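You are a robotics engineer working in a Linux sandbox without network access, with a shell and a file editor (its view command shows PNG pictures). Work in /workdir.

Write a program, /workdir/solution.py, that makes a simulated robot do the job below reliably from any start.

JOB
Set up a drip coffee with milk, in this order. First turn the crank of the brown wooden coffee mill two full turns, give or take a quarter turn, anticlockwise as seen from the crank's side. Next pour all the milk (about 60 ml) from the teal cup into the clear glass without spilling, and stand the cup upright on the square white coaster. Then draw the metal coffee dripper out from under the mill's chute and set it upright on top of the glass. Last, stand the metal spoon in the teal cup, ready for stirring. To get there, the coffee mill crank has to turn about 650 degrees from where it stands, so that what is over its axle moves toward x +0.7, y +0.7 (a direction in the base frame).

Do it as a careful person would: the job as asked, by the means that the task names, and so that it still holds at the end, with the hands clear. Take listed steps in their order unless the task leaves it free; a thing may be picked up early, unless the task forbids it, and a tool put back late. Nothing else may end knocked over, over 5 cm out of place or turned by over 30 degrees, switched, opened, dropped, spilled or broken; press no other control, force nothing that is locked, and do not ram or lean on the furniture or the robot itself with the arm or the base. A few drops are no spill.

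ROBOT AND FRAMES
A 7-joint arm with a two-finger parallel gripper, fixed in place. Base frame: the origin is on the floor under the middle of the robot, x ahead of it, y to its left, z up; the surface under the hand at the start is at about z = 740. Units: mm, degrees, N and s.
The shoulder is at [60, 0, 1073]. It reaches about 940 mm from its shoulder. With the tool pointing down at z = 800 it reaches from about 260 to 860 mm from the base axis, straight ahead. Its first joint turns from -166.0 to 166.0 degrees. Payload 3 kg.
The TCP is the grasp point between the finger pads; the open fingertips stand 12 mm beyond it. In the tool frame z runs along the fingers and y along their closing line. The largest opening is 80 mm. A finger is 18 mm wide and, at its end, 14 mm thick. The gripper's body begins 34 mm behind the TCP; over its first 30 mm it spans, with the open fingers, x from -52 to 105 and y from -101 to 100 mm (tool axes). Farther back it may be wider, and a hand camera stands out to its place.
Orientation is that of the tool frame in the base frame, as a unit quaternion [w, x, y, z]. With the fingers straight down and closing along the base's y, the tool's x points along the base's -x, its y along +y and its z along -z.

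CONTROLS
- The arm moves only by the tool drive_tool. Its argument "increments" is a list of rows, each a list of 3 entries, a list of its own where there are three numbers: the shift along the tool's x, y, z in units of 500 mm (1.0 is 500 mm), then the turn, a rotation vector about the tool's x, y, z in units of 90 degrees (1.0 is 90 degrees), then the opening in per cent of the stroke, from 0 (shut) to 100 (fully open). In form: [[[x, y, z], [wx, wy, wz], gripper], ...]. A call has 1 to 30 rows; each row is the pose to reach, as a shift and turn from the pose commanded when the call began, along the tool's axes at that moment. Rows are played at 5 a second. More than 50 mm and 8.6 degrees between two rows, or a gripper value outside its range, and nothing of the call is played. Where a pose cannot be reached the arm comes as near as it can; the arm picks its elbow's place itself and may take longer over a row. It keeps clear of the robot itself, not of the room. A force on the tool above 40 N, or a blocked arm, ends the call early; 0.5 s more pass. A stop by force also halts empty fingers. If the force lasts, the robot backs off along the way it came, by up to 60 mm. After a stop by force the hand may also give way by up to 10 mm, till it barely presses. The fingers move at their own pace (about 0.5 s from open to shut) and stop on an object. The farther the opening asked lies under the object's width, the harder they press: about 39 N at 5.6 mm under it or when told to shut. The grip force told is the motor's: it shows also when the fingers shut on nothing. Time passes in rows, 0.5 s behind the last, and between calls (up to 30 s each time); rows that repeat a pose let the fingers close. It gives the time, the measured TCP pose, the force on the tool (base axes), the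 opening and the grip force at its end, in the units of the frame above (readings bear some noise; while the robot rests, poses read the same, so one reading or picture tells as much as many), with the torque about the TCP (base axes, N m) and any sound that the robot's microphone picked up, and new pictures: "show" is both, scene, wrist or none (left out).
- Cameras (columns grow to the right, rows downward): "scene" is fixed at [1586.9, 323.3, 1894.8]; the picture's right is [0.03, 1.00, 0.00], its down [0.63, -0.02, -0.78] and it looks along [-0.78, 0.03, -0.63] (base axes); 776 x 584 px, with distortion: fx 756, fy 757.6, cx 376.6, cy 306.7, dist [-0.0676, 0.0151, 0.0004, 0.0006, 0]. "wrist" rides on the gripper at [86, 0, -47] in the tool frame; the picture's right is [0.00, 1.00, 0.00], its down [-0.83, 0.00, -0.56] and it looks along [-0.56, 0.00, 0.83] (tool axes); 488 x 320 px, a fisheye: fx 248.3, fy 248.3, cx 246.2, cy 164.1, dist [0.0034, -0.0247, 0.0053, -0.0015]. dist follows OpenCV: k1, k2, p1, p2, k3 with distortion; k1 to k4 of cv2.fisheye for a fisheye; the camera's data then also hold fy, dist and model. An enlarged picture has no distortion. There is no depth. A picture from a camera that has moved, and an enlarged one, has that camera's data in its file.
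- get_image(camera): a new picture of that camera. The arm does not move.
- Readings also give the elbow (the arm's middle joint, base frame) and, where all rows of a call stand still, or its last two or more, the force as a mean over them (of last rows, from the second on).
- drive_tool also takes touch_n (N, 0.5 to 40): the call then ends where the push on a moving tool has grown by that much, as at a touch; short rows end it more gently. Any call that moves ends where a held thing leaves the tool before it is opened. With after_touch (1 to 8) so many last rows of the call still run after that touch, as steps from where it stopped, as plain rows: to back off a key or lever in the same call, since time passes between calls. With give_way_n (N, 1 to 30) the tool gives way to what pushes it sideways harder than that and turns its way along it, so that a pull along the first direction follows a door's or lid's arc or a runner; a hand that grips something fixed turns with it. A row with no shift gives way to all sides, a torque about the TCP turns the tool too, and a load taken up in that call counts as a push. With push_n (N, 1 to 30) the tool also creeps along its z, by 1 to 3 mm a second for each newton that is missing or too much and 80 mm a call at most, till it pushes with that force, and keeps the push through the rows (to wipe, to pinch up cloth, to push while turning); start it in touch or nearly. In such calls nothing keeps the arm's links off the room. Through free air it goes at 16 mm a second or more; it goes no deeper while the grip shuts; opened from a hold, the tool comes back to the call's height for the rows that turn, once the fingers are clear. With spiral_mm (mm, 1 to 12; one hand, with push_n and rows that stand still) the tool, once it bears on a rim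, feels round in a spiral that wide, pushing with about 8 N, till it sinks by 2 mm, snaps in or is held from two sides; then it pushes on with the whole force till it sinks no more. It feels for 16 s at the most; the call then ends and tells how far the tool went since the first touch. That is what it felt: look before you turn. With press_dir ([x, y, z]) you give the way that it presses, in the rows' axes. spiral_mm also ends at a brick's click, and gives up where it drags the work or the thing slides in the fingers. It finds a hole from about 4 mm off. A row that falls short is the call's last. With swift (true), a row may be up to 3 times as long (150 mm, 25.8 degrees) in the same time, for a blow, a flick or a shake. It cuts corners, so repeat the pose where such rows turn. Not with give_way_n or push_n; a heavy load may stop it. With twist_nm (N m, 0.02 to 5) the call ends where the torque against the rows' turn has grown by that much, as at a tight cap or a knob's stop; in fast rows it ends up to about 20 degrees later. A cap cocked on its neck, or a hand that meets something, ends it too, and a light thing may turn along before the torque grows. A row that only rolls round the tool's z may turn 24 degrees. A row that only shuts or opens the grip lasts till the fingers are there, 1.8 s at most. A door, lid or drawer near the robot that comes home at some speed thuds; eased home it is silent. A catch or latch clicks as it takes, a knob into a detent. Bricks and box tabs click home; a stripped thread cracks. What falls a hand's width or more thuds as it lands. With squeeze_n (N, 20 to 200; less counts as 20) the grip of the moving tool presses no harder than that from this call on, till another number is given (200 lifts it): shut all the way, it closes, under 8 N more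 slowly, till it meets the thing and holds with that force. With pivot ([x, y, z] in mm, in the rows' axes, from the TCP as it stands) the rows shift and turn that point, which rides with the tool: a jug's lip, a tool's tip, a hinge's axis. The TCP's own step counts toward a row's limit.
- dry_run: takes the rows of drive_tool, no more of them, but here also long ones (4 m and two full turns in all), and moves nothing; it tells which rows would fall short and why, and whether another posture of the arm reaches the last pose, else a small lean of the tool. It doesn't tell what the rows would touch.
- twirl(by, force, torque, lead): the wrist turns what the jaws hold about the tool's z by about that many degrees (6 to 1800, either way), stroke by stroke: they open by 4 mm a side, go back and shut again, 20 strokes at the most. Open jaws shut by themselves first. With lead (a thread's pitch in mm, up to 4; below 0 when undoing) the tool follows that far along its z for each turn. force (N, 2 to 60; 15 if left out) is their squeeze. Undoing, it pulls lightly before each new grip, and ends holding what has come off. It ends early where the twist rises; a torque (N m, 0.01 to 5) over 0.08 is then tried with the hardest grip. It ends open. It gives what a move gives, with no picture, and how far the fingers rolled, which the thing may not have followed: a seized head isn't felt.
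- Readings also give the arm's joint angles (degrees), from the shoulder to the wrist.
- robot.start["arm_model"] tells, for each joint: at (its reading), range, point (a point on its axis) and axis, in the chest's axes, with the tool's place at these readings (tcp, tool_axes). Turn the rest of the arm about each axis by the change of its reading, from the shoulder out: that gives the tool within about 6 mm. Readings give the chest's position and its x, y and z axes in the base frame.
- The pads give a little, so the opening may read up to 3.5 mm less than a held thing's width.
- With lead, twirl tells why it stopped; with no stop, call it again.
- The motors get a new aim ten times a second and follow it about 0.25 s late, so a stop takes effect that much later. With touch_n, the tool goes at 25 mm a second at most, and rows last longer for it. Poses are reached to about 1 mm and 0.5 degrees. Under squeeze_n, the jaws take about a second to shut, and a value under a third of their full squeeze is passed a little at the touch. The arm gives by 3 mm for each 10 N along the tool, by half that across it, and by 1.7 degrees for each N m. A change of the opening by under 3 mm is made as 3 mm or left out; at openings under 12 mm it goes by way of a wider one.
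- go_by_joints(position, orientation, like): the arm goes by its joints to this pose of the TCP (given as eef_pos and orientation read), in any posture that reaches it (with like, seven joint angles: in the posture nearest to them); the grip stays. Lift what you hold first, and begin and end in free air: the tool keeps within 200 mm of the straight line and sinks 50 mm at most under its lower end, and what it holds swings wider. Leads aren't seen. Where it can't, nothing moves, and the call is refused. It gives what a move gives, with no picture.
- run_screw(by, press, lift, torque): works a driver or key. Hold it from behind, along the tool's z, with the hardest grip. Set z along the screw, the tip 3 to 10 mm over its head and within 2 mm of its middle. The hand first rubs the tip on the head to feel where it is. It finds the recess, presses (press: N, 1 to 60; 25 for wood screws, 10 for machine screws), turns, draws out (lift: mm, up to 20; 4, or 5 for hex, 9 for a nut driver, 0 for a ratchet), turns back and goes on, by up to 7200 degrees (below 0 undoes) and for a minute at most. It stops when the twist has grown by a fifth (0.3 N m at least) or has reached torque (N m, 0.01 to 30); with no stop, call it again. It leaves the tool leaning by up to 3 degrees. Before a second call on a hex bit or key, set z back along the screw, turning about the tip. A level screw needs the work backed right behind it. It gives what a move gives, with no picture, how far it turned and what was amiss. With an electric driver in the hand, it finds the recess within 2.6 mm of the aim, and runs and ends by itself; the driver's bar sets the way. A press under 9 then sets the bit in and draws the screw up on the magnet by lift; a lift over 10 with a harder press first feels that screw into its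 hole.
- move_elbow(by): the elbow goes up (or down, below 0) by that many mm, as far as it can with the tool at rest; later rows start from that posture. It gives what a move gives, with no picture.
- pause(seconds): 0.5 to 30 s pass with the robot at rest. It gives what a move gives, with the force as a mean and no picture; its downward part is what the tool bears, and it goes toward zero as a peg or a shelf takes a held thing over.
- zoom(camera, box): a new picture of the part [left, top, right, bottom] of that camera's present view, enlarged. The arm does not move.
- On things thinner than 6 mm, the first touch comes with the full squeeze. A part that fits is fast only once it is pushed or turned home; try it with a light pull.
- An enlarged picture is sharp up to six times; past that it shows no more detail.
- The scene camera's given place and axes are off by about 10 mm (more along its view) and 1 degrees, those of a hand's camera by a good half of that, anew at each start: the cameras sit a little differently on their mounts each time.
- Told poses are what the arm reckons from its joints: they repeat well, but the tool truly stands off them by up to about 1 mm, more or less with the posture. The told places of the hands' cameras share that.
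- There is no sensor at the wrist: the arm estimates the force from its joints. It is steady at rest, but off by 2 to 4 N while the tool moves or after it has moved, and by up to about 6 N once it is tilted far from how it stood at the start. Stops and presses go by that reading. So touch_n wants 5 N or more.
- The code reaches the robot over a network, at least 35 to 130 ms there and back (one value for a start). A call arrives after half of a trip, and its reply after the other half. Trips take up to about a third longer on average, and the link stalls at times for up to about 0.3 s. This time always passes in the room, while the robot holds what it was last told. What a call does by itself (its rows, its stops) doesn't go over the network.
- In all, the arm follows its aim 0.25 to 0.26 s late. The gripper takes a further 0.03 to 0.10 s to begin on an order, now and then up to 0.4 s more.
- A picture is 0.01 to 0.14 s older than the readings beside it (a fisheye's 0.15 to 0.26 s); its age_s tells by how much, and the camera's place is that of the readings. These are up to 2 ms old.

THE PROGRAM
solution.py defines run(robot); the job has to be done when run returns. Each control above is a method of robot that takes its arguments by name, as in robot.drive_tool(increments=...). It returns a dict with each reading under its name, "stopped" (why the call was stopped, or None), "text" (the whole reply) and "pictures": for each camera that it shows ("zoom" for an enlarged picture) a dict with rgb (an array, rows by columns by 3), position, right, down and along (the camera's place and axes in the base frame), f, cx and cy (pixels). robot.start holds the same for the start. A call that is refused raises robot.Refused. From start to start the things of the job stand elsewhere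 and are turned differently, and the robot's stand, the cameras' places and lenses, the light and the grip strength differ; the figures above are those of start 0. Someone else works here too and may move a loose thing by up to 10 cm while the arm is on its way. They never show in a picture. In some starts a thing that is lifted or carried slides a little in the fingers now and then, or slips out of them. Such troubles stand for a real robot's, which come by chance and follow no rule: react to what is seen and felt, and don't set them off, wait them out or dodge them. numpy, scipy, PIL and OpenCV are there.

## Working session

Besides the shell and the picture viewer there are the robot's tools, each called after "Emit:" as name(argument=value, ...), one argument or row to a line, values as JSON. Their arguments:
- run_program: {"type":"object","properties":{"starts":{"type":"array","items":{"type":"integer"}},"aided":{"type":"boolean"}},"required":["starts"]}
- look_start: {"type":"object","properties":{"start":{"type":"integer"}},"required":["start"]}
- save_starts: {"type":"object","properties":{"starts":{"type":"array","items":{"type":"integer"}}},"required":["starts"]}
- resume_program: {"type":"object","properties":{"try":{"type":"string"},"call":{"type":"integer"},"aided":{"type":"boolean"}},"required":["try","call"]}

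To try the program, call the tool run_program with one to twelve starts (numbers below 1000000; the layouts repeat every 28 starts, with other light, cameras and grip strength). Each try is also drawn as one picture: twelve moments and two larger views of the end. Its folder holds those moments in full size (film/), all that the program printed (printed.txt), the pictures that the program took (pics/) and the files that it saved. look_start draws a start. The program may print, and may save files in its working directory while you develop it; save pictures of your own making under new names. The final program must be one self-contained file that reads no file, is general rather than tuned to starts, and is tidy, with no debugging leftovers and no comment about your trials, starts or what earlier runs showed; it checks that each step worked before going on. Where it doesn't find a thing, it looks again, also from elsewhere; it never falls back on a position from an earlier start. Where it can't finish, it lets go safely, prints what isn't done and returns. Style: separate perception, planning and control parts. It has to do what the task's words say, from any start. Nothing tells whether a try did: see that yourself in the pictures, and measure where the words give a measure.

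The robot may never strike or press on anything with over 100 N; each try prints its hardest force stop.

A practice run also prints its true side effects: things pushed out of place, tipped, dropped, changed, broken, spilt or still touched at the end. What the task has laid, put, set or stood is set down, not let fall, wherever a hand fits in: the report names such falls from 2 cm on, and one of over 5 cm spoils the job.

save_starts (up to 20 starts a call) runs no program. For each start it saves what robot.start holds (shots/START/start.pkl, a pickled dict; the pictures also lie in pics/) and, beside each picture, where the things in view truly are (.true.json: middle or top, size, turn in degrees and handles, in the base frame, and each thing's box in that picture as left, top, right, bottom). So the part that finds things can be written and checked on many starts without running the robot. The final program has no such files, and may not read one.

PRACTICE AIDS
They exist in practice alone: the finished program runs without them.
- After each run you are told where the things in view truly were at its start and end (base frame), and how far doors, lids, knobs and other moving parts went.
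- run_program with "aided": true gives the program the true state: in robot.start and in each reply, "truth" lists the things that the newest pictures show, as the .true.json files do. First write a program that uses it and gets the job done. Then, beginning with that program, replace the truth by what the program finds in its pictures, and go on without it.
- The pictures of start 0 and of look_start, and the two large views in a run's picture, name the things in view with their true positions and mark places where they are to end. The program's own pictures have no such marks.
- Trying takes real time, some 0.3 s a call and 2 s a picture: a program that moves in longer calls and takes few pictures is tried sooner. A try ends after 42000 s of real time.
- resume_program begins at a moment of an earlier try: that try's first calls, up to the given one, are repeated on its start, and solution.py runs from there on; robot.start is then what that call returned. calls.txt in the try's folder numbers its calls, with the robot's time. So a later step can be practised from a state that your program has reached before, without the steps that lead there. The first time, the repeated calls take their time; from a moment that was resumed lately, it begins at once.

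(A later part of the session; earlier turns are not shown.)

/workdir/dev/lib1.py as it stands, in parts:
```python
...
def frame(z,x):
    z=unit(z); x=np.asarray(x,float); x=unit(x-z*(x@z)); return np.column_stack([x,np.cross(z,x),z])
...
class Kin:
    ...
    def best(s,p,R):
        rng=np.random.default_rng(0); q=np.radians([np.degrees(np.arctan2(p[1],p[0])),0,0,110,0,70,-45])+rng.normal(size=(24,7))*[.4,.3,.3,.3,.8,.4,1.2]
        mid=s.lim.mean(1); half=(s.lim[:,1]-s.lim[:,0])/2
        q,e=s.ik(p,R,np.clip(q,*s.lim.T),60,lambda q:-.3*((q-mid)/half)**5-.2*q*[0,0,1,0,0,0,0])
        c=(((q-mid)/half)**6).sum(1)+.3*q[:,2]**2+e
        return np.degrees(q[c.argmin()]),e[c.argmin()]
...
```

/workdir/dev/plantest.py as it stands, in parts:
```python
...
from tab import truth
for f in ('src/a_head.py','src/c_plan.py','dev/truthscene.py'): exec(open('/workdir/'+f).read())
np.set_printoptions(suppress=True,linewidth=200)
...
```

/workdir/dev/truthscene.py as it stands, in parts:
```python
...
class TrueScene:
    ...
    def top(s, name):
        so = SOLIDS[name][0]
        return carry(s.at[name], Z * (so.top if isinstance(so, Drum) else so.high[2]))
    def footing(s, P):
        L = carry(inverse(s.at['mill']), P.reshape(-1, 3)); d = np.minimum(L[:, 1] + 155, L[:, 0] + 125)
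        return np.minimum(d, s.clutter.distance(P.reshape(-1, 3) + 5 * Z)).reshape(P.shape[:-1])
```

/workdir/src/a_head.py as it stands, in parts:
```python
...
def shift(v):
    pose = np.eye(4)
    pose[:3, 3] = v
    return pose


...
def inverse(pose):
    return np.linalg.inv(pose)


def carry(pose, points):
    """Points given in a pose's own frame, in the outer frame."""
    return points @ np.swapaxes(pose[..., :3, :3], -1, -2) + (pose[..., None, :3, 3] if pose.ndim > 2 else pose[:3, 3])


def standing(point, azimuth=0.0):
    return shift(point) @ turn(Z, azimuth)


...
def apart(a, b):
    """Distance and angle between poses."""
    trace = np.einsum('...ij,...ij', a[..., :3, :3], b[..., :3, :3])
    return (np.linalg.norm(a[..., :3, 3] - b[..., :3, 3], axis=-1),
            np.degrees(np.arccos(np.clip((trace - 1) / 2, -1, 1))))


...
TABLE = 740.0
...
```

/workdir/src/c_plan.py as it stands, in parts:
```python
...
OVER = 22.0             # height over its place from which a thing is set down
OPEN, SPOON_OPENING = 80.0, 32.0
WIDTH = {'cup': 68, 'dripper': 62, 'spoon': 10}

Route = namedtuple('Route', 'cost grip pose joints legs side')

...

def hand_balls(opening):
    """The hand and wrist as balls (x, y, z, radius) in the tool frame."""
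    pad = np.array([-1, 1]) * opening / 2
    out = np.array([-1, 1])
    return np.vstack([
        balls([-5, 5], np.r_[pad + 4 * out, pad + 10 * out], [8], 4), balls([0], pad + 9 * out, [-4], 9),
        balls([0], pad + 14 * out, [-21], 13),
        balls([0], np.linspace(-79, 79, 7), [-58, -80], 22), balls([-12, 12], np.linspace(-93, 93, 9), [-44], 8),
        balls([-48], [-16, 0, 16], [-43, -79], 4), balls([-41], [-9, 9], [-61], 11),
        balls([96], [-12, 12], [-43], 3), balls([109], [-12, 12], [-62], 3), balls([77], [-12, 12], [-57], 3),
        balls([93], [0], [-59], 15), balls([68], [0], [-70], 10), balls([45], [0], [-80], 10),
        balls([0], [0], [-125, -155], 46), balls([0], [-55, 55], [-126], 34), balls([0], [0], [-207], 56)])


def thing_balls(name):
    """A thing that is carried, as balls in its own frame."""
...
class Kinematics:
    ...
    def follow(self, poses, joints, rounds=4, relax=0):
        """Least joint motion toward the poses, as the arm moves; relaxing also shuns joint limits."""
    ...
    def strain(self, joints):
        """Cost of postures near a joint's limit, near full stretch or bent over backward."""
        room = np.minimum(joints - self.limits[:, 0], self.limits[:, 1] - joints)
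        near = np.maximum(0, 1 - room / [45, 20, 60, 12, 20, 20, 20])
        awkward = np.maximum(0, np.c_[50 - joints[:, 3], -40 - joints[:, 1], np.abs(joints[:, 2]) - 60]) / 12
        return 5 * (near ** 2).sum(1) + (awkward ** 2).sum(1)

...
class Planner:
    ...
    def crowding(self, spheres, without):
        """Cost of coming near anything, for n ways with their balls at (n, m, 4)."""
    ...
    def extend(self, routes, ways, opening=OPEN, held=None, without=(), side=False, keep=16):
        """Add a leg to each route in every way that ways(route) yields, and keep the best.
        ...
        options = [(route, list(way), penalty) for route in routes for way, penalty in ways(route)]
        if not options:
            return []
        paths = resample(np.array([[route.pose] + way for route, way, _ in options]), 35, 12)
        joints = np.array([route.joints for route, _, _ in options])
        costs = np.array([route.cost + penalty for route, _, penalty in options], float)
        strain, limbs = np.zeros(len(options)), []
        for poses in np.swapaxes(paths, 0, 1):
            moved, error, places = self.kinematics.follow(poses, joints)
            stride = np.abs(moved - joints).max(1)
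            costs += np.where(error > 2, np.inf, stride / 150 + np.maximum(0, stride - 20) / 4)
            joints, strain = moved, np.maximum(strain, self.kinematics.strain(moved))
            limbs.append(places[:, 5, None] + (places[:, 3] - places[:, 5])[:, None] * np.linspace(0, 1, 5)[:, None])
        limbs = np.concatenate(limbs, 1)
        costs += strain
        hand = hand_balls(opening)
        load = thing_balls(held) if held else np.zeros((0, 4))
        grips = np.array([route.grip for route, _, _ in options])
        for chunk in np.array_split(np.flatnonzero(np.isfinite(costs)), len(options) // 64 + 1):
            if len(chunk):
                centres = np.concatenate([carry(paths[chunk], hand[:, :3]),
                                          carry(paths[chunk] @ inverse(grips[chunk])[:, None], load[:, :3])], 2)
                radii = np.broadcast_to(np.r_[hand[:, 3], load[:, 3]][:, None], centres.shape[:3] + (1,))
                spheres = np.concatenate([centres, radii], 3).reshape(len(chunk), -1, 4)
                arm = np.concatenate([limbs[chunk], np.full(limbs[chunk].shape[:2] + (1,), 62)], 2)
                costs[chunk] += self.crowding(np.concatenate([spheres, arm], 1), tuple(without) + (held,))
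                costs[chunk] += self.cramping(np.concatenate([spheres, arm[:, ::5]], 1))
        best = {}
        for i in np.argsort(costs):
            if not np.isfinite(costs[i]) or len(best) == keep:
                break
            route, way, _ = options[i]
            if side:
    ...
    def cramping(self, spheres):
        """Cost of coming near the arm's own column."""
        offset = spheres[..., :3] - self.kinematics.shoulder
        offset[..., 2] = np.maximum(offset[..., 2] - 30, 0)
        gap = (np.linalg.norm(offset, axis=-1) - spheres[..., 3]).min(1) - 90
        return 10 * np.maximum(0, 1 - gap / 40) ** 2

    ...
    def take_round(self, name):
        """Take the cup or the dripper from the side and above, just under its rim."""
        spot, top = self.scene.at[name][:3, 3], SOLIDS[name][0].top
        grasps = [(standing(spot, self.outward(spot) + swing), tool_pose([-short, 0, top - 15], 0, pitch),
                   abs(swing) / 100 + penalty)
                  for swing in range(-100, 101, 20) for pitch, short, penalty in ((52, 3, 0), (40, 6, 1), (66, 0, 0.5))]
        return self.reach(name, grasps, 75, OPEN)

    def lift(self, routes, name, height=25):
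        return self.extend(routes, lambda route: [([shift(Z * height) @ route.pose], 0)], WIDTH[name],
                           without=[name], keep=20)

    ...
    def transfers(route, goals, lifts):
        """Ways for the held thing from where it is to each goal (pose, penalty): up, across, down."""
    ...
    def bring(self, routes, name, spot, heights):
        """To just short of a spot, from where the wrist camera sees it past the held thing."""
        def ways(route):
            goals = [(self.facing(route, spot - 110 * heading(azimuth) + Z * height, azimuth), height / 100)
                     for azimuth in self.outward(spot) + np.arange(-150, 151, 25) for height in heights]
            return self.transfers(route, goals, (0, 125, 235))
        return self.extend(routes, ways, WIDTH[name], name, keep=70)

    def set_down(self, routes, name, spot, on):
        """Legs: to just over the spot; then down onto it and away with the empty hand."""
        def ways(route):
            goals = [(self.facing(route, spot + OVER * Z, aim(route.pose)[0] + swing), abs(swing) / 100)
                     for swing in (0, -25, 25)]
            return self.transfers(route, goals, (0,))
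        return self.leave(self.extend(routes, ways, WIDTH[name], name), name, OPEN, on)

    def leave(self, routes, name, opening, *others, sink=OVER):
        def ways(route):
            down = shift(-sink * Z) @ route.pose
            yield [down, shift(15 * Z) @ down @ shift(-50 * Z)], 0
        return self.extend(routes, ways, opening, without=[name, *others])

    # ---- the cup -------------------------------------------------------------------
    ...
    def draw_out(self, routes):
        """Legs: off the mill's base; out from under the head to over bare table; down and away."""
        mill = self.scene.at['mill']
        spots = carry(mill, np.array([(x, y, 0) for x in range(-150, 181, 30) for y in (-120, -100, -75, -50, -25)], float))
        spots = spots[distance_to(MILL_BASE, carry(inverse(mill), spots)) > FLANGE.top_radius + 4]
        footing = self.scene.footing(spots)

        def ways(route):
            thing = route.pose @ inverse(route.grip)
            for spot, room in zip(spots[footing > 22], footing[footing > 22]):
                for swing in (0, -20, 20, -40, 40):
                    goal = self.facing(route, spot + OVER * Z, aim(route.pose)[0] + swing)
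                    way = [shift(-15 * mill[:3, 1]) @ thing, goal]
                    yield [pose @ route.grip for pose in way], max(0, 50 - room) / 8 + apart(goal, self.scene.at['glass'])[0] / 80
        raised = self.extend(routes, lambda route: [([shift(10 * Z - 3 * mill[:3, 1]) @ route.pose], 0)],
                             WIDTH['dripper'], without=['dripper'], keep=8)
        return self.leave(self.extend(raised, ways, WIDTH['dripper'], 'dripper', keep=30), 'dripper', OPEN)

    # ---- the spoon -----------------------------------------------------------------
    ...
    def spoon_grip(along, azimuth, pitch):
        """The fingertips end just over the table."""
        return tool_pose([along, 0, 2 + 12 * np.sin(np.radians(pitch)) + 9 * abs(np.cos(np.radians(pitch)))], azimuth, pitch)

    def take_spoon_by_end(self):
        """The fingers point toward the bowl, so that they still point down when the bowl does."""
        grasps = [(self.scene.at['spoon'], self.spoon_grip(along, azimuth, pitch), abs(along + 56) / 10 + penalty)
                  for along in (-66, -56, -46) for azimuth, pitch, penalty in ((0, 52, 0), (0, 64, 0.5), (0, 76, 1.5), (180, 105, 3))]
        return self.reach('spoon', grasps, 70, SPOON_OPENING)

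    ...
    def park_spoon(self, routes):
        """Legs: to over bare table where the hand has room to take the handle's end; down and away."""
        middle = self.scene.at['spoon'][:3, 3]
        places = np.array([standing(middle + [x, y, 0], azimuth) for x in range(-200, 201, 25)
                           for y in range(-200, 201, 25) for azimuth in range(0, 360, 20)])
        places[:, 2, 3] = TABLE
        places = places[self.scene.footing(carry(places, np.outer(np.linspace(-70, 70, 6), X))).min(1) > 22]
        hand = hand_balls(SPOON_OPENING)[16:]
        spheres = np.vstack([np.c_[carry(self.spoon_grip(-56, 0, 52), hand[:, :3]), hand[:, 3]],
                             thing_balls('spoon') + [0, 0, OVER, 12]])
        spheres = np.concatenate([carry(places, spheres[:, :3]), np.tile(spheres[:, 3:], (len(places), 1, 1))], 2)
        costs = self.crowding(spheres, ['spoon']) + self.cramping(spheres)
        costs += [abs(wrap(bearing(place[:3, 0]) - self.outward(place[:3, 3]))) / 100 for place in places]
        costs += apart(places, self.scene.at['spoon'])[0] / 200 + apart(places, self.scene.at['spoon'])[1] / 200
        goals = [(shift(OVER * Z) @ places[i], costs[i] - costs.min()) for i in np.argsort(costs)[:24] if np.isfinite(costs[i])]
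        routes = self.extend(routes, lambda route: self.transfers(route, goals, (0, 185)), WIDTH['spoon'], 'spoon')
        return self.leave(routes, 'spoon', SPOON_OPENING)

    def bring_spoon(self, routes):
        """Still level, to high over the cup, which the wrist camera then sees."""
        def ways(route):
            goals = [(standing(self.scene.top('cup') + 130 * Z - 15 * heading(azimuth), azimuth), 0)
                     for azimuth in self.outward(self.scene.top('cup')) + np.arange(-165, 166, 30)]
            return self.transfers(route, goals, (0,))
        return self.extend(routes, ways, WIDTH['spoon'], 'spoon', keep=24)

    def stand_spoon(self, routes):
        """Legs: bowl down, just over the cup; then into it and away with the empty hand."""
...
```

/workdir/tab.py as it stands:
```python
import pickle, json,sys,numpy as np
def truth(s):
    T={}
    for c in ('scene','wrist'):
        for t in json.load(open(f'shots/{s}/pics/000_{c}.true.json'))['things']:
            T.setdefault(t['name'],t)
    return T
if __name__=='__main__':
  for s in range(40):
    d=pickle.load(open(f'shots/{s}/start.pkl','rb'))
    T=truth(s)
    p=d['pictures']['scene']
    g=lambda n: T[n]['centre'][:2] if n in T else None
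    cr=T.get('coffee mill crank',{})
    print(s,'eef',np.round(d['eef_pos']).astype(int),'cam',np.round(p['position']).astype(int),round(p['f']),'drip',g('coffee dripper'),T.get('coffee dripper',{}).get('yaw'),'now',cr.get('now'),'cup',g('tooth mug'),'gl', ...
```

```bash
cd /workdir; python - <<'E'
s=open('src/c_plan.py').read()
s=s.replace('''    def leave(self, routes, name, opening, *others, sink=OVER):''','''    def leave(self, routes, name, opening, *others, sink=OVER, keep=16):''')
s=s.replace('''        return self.extend(routes, ways, opening, without=[name, *others])
''','''        return self.extend(routes, ways, opening, without=[name, *others], keep=keep)

    def foresee(self, routes, name, sequel):
        """Of routes that put a thing aside, the one after which the sequel goes best."""
        now, tried, rated = self.scene.at[name], [], []
        for route in routes:
            place = route.legs[-1][0] @ inverse(route.grip)
            marks = carry(place, np.outer([-60, 60], X) if name == 'spoon' else np.zeros((1, 3)))
            if any(np.abs(marks - other).max() < 20 for other in tried):
                continue
            if len(tried) == 14 or (rated and route.cost + 5 > min(other.cost for other in rated)):
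                break
            tried.append(marks)
            self.scene.at[name] = place
            rated += [route._replace(cost=route.cost + after.cost) for after in sequel()[:1]]
        self.scene.at[name] = now
        return sorted(rated, key=lambda route: route.cost)
''')
s=s.replace('''        return self.leave(self.extend(raised, ways, WIDTH['dripper'], 'dripper', keep=30), 'dripper', OPEN)
''','''        routes = self.leave(self.extend(raised, ways, WIDTH['dripper'], 'dripper', keep=120), 'dripper', OPEN, keep=120)
        return self.foresee(routes, 'dripper', lambda: self.cap_glass(self.lift(self.take_round('dripper'), 'dripper')))

    def cap_glass(self, routes):
        mouth = self.scene.top('glass')
        return self.set_down(self.bring(routes, 'dripper', mouth, (30,)), 'dripper', mouth, 'glass')
''')
a=s.index("        places = np.array([standing(middle"); b=s.index("    def bring_spoon")
s=s[:a]+'''        places = np.array([standing([middle[0] + x, middle[1] + y, TABLE], azimuth) for x in range(-300, 301, 25)
                           for y in range(-300, 301, 25) for azimuth in range(0, 360, 20)])
        places = places[self.scene.footing(carry(places, np.outer(np.linspace(-70, 70, 6), X))).min(1) > 20]
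        grip = shift(OVER * Z) @ self.spoon_grip(-56, 0, 52)
        spheres = np.vstack([moved(self.spoon_grip(-56, 0, 52), hand_balls(SPOON_OPENING)[FINGER_BALLS:]),
                             moved(grip, hand_balls(SPOON_OPENING)), thing_balls('spoon') + [0, 0, OVER, 10]])
        spheres = moved(places, spheres)
        length, angle = apart(places, self.scene.at['spoon'])
        costs = self.crowding(spheres, ['spoon']) + self.cramping(spheres) + length / 300 + angle / 300
        goals = []
        for i in np.argsort(costs):
            if len(goals) == 40 or not np.isfinite(costs[i]):
                break
            place = shift(OVER * Z) @ places[i]
            if all(length > 45 or angle > 30 for length, angle in (apart(place, other) for other, _ in goals)):
                goals.append((place, (costs[i] - costs.min()) / 2))
        routes = self.extend(routes[:10], lambda route: self.transfers(route, goals, (0, 185)), WIDTH['spoon'], 'spoon', keep=150)
        return self.foresee(self.leave(routes, 'spoon', SPOON_OPENING, keep=150), 'spoon',
                            lambda: self.stand_spoon(self.bring_spoon(self.lift(self.take_spoon_by_end(), 'spoon'))))

'''+s[b:]
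s=s.replace('''def hand_balls(opening):''','''def moved(pose, spheres):
    """Balls given in the frame of a pose, or of each of many poses, in the outer frame."""
    centres = carry(pose, spheres[:, :3])
    return np.concatenate([centres, np.broadcast_to(spheres[:, 3:], centres.shape[:-1] + (1,))], -1)


def hand_balls(opening):''')
s=s.replace("Route = namedtuple","FINGER_BALLS = 12\n\nRoute = namedtuple")
a=s.index("                centres = np.concatenate([carry(paths[chunk]"); b=s.index("                arm = np.concatenate")
s=s[:a]+'''                spheres = np.concatenate([moved(paths[chunk], hand), moved(paths[chunk] @ inverse(grips[chunk])[:, None], load)], 2)
                spheres = spheres.reshape(len(chunk), -1, 4)
'''+s[b:]
s=s.replace("moved, error, places = self.kinematics.follow(poses, joints)\n            stride = np.abs(moved - joints).max(1)","after, error, places = self.kinematics.follow(poses, joints)\n            stride = np.abs(after - joints).max(1)")
s=s.replace("joints, strain = moved, np.maximum(strain, self.kinematics.strain(moved))","joints, strain = after, np.maximum(strain, self.kinematics.strain(after))")
s=s.replace("((0, 52, 0), (0, 64, 0.5), (0, 76, 1.5), (180, 105, 3))","((0, 52, 0), (0, 64, 0.5), (0, 76, 1.5), (0, 88, 2.5), (180, 105, 3), (180, 92, 3))")
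open('src/c_plan.py','w').write(s)
s=open('dev/plantest.py').read()
s=s.replace("THR=25","THR=12")
open('dev/plantest.py','w').write(s)
E
python dev/plantest.py s 0 1 4 5 7 10 12 15 16 18 19 22 26 27 | cut -c1-250;python dev/plantest.py d 1 4 10 | cut -c1-250
```

```text
0  spoon   cost 30.3 1.0s in (190,-115,390|az-90 p52) [ 52 -24  10 137 -33  80 -64] -> (233,-115,41|az-90 p52) (138,140,250|az-76 p52) (200,155,270|az-76 p129) (230,163,206|az-76 p129) [  16   43   24   80   20   77 -120] 8:1.6 3:28.2 17:29.6 16:30.2
  park    cost 37.0 3.3s in (190,-115,390|az-90 p52) [ 52 -24  10 137 -33  80 -64] -> (233,-115,41|az-90 p52) (198,-121,38|az-85 p52) (168,-123,71|az-85 p52) [ 50  14  10 147 -61  47 -25] 6:0.5 4:1.4 54:13.5 50:34.9 24:0.9 20:1.0 24:1.5 16:2.0 15:2.1
     spoon at [ 264. -115.] 5
  spoon2  cost 2.1 1.1s in (178,-122,390|az-85 p64) [ 51 -28   8 140 -23  74 -75] -> (208,-120,41|az-85 p64) (148,142,250|az-76 p64) (202,156,261|az-76 p140) (240,165,189|az-76 p140) [  15   50   23   72   28   85 -124] 24:0.9 20:1.0 24:1.5 16:2.0 15
1  spoon   cost 7.0 1.2s in (252,-114,390|az-90 p88) [ -44  -44  -26  145  -20   76 -103] -> (254,-114,39|az-90 p88) (156,186,248|az-88 p88) (201,187,250|az-88 p165) (250,188,160|az-88 p165) [ -69   55  -15   73   65  112 -141] 23:4.5 20:4.7 24:6.1 1
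4  spoon   cost 7.6 1.1s in (252,-114,390|az-90 p88) [ -93  -41    5  147    2   72 -135] -> (254,-114,39|az-90 p88) (126,-8,248|az-68 p88) (168,8,250|az-68 p165) (213,25,160|az-68 p165) [ -86   37    0  103   29  111 -162] 22:4.9 20:5.4 24:6.8 16:7.
5   spoon FAIL ['0:-1.0', '0:-1.0', '0:-1.0', '0:-1.0', '0:-1.0']
  park    cost 8.4 5.0s in (328,-114,390|az90 p59) [ 11  -7  -5 117  22  90  47] -> (285,-114,41|az90 p52) (352,-41,38|az175 p52) (354,-10,71|az175 p52) [ 22  45   0  90 -11  82 -13] 13:0.4 13:0.5 113:1.3 106:5.0 24:2.5 20:3.4 24:4.7 16:5.9 14:6.4 24
     spoon at [354. -26.] 85
  spoon2  cost 3.3 1.1s in (344,-125,390|az35 p52) [  4 -22  -3 138  42  63  82] -> (348,-82,41|az-5 p52) (308,176,250|az93 p52) (250,178,261|az118 p129) (223,163,197|az118 p129) [ 55  28 -18 109 -50  31  97] 24:1.2 20:1.3 24:1.9 16:2.9 16:3.3
7  spoon   cost 5.4 1.0s in (236,-115,390|az-90 p76) [ 46 -38   8 145 -10  74 -81] -> (253,-115,40|az-90 p76) (252,182,249|az-80 p76) (298,190,251|az-80 p153) (342,198,170|az-80 p153) [  10   56   21   69   36   93 -128] 12:3.4 9:3.5 24:4.7 16:5.1 16
10  spoon   cost 13.8 1.0s in (223,-114,390|az-130 p64) [ 34 -37   9 144 -16  88 -52] -> (254,-114,41|az-90 p64) (341,21,250|az-40 p64) (372,57,251|az-40 p140) (397,87,179|az-40 p140) [  36   50  -30   73   24  114 -181] 12:4.9 12:5.8 24:8.8 16:9.4 1
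  park    cost 9.6 6.7s in (277,-114,390|az90 p52) [ 11 -29  -6 139  26  94  48] -> (234,-114,41|az90 p52) (320,-115,38|az-145 p52) (303,-90,71|az-145 p52) [ 33  14  -2 146 -35  53 -19] 24:0.5 20:0.5 140:0.8 122:3.7 9:13.6 9:13.8 24:27.1 16:27.7 10:5
     spoon at [283. -62.] 125
  spoon2  cost 4.8 1.1s in (339,-142,390|az75 p52) [  4 -29 -11 140  26  92  52] -> (314,-107,41|az35 p52) (357,134,250|az-160 p52) (370,78,261|az-135 p129) (392,55,197|az-135 p129) [  -2    8   11  133   55   47 -122] 24:1.3 20:1.4 24:2.9 16:4.3 5:4
12  spoon   cost 30.8 0.9s in (250,-114,390|az90 p92) [ 38 -36  -7 144  -6  72  80] -> (253,-114,39|az90 p92) (461,118,248|az-97 p92) (416,125,250|az-97 p15) (368,131,160|az-97 p15) [ 78  48 -43 105 -52  61 -47] 7:5.4 4:6.1 24:7.0 16:7.4 16:30.8
  park    cost 9.5 7.2s in (308,-114,390|az90 p70) [ 21 -26  -8 135  14  81  56] -> (284,-114,41|az90 p70) (350,-5,38|az175 p70) (352,11,78|az175 p70) [ 28  27  -4 119  -5  53 -13] 24:0.5 20:0.5 104:0.7 88:3.7 24:6.8 19:7.8 24:9.9 16:10.4 16:16.2 24:
     spoon at [352.   9.] 85
  spoon2  cost 3.6 1.2s in (343,-89,390|az35 p52) [ 15 -31  -9 146  38  58  88] -> (347,-46,41|az-5 p52) (471,117,250|az82 p52) (415,131,261|az107 p129) (385,122,197|az107 p129) [ 59  22 -34 121 -50  27 100] 24:1.3 20:1.4 24:2.0 16:3.3 16:3.6
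15   spoon FAIL ['0:-1.0', '0:-1.0', '0:-1.0', '0:-1.0', '0:-1.0']
  park    cost 8.7 3.8s in (303,-114,390|az90 p59) [ 21  -7  -5 118  26  85  55] -> (260,-114,41|az90 p52) (350,-30,38|az175 p52) (352,0,71|az175 p52) [ 29  52  -1  77  -7  89 -10] 18:0.4 17:0.5 89:1.3 85:4.7 24:1.3 20:1.7 24:2.5 10:3.5 10:3.9
     spoon at [354.   9.] 85
  spoon2  cost 3.9 1.0s in (344,-89,390|az35 p52) [ 21 -16  -7 134  42  53  91] -> (348,-46,41|az-5 p52) (363,138,250|az63 p52) (314,169,261|az88 p129) (283,170,197|az88 p129) [ 57  46 -20  77 -28  61 104] 24:1.3 20:1.7 24:2.5 10:3.5 10:3.9
16   spoon FAIL ['0:-1.0', '0:-1.0', '0:-1.0', '0:-1.0', '0:-1.0']
  park    cost 8.3 3.6s in (309,-114,390|az90 p70) [ 15  -1  -5 110  16  83  50] -> (285,-114,41|az90 p70) (360,-89,38|az135 p70) (372,-77,78|az135 p70) [ 13  36  -2 103   6  61   7] 16:0.4 15:0.4 92:0.7 87:4.8 24:1.4 20:1.4 24:2.4 5:3.4 5:3.5
     spoon at [371. -79.] 45
  spoon2  cost 3.5 1.1s in (319,-130,390|az-45 p76) [  27  -17  -12  131   -9   52 -160] -> (331,-118,40|az-45 p76) (173,180,249|az-89 p76) (230,188,260|az-114 p153) (270,169,180|az-114 p153) [   4   58   20   65   48   74 -116] 24:1.4 20:1.4 24:2.4 
18  spoon   cost 25.5 1.0s in (252,-114,390|az-90 p88) [  56  -35  -34  138  -22   73 -101] -> (254,-114,39|az-90 p88) (392,195,248|az-165 p88) (403,151,250|az-165 p165) (415,104,160|az-165 p165) [  18   34  -18  114  114   67 -144] 7:4.9 5:5.3 24:5.
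  park    cost 7.5 5.2s in (303,-114,390|az90 p59) [  6 -10  -6 120  20  92  42] -> (260,-114,41|az90 p52) (317,-113,38|az115 p52) (345,-100,71|az115 p52) [  6  31  -5 116  16  71  10] 24:0.5 20:0.5 110:0.6 99:3.6 24:5.3 20:6.4 24:7.0 16:7.7 13:9.8 2
     spoon at [354. -97.] 25
  spoon2  cost 3.5 1.2s in (263,-138,390|az-104 p52) [ 22 -33   5 147 -38  69 -79] -> (302,-120,41|az-64 p52) (357,187,250|az-135 p52) (402,150,261|az-160 p129) (412,120,197|az-160 p129) [-24  31  37 111  35  26 -88] 24:1.4 20:1.4 24:2.1 16:2.8 15:3.
19  spoon   cost 8.4 1.1s in (201,-114,390|az-130 p52) [ 40 -30  11 140 -21  97 -44] -> (244,-114,41|az-90 p52) (357,126,250|az-132 p52) (404,92,261|az-157 p129) (416,63,197|az-157 p129) [   9    7    3  136   70   33 -115] 18:1.6 18:1.6 24:4.3 16:5.
22   spoon FAIL ['0:-1.0', '0:-1.0', '0:-1.0', '0:-1.0', '0:-1.0']
  park    cost 24.1 3.1s in (358,-114,390|az90 p59) [  8  -3  -5 113  22  91  44] -> (315,-114,41|az90 p52) (232,118,38|az-105 p52) (203,126,71|az-105 p52) [ 32  45  15  93 -53  67 -43] 7:0.4 5:0.5 18:6.0 17:17.8 10:2.0 7:4.2 24:4.5 16:5.5 15:6.3
     spoon at [247. 115.] 165
  spoon2  cost 6.3 0.8s in (343,89,390|az75 p52) [16 23 -5 82 38 89 66] -> (301,100,41|az75 p52) (344,146,250|az60 p52) (297,180,261|az85 p129) (266,182,197|az85 p129) [ 60  41 -26  87 -27  57 105] 10:2.0 7:4.2 24:4.5 16:5.5 15:6.3
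26   spoon FAIL ['0:-1.0', '0:-1.0', '0:-1.0', '0:-1.0', '0:-1.0']
  park    cost 17.6 3.4s in (357,-115,390|az90 p59) [ 19 -14  -6 126  24  86  53] -> (314,-115,41|az90 p52) (354,-12,38|az175 p52) (356,18,71|az175 p52) [31 44  0 91 -5 83 -7] 7:0.5 7:0.5 45:2.5 44:6.2 24:3.1 16:5.5 24:10.2 16:11.3 15:11.4 6:6.4 5:9.
     spoon at [353. -27.] 85
  spoon2  cost 11.4 0.9s in (344,-125,390|az35 p52) [ 32 -36 -16 151  32  50 100] -> (347,-82,41|az-5 p52) (320,148,250|az100 p52) (265,138,261|az100 p129) (234,132,197|az100 p129) [ 93  36 -48 109 -19  44  99] 24:3.1 16:5.5 24:10.2 16:11.3 15:11.4
27   spoon FAIL ['0:-1.0', '0:-1.0', '0:-1.0', '0:-1.0', '0:-1.0']
  park    cost 11.5 4.6s in (338,-115,390|az90 p70) [  9 -23  -8 132  11  85  44] -> (314,-115,41|az90 p70) (354,200,38|az175 p70) (355,217,78|az175 p70) [ 22  53   3  72  -8  74 -12] 9:0.5 8:0.5 91:2.6 83:6.3 24:1.6 17:1.9 24:2.5 16:3.8 0:-1.0 24:1.
     spoon at [353. 185.] 85
  spoon2  cost 4.0 1.1s in (346,112,390|az-45 p76) [ -25   -5   45  118   -2   53 -159] -> (347,129,40|az-5 p76) (135,90,249|az-54 p76) (179,122,260|az-54 p153) (216,147,180|az-54 p153) [  -8   61   47   73    3  108 -132] 24:1.3 20:1.3 24:2.1 16:3.4
1  draw    cost 17.7 8.2s in (-79,-60,390|az-45 p5) [ -7 -25  17 155 -76  88 -49] -> (-1,-26,77|az-10 p5) (-64,-127,77|az-30 p5) (-89,-170,74|az-30 p5) [  2  32  23 156 -82  96   7] 15:4.1 8:4.5 120:9.6 120:11.5 3:5.6 2:7.1 5:40.6 7:40.7 6:40.8 3:3.0
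  drip    cost 5.1 1.6s in (-107,-131,390|az-76 p59) [ -1 -32   3 141 -24  88 -53] -> (-62,-120,70|az-76 p52) (207,52,170|az139 p52) (136,-31,162|az139 p52) (156,-8,194|az139 p52) [-35  11 -29 126  17  81  11] 17:1.4 17:1.4 8:4.9 14:5.0 13:5.1
4  draw    cost 24.5 3.1s in (-29,-65,390|az-70 p5) [ -2 -28   8 158 -63 107 -46] -> (-4,-25,77|az-30 p5) (141,-103,77|az-70 p5) (94,-120,74|az-70 p5) [-12  29  -1 164 -80  82  12] 15:9.0 8:10.3 120:16.7 120:20.0 4:2.5 4:3.6 12:5.9 16:5.9 15:6.0 9:2.
  drip    cost 4.0 1.3s in (200,-137,390|az53 p40) [-101  -39  -11  151   37   93   57] -> (154,-103,70|az53 p40) (270,102,170|az31 p40) (213,196,162|az31 p40) (232,164,187|az31 p40) [-80  13   6 131  82  41  51] 9:2.3 7:2.3 22:3.8 16:3.9 16:4.0
10  draw    cost 11.8 4.3s in (-79,-60,390|az-45 p5) [ 90 -11  18 142 -72  97 -47] -> (-1,-26,77|az-10 p5) (143,-105,77|az-50 p5) (104,-137,74|az-50 p5) [ 86  29  10 158 -80  89   8] 22:2.4 8:2.9 120:5.7 120:7.5 9:4.0 8:4.6 16:8.5 16:8.7 15:8.8 13:1.
  drip    cost 3.3 2.0s in (212,-110,390|az80 p40) [ 14 -35  -7 149  40  92  56] -> (155,-100,70|az80 p40) (254,-24,170|az76 p40) (147,1,162|az76 p40) (185,-7,187|az76 p40) [ 22  -2   1 149  60  61  38] 13:1.5 12:2.3 15:3.1 16:3.2 15:3.3
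```

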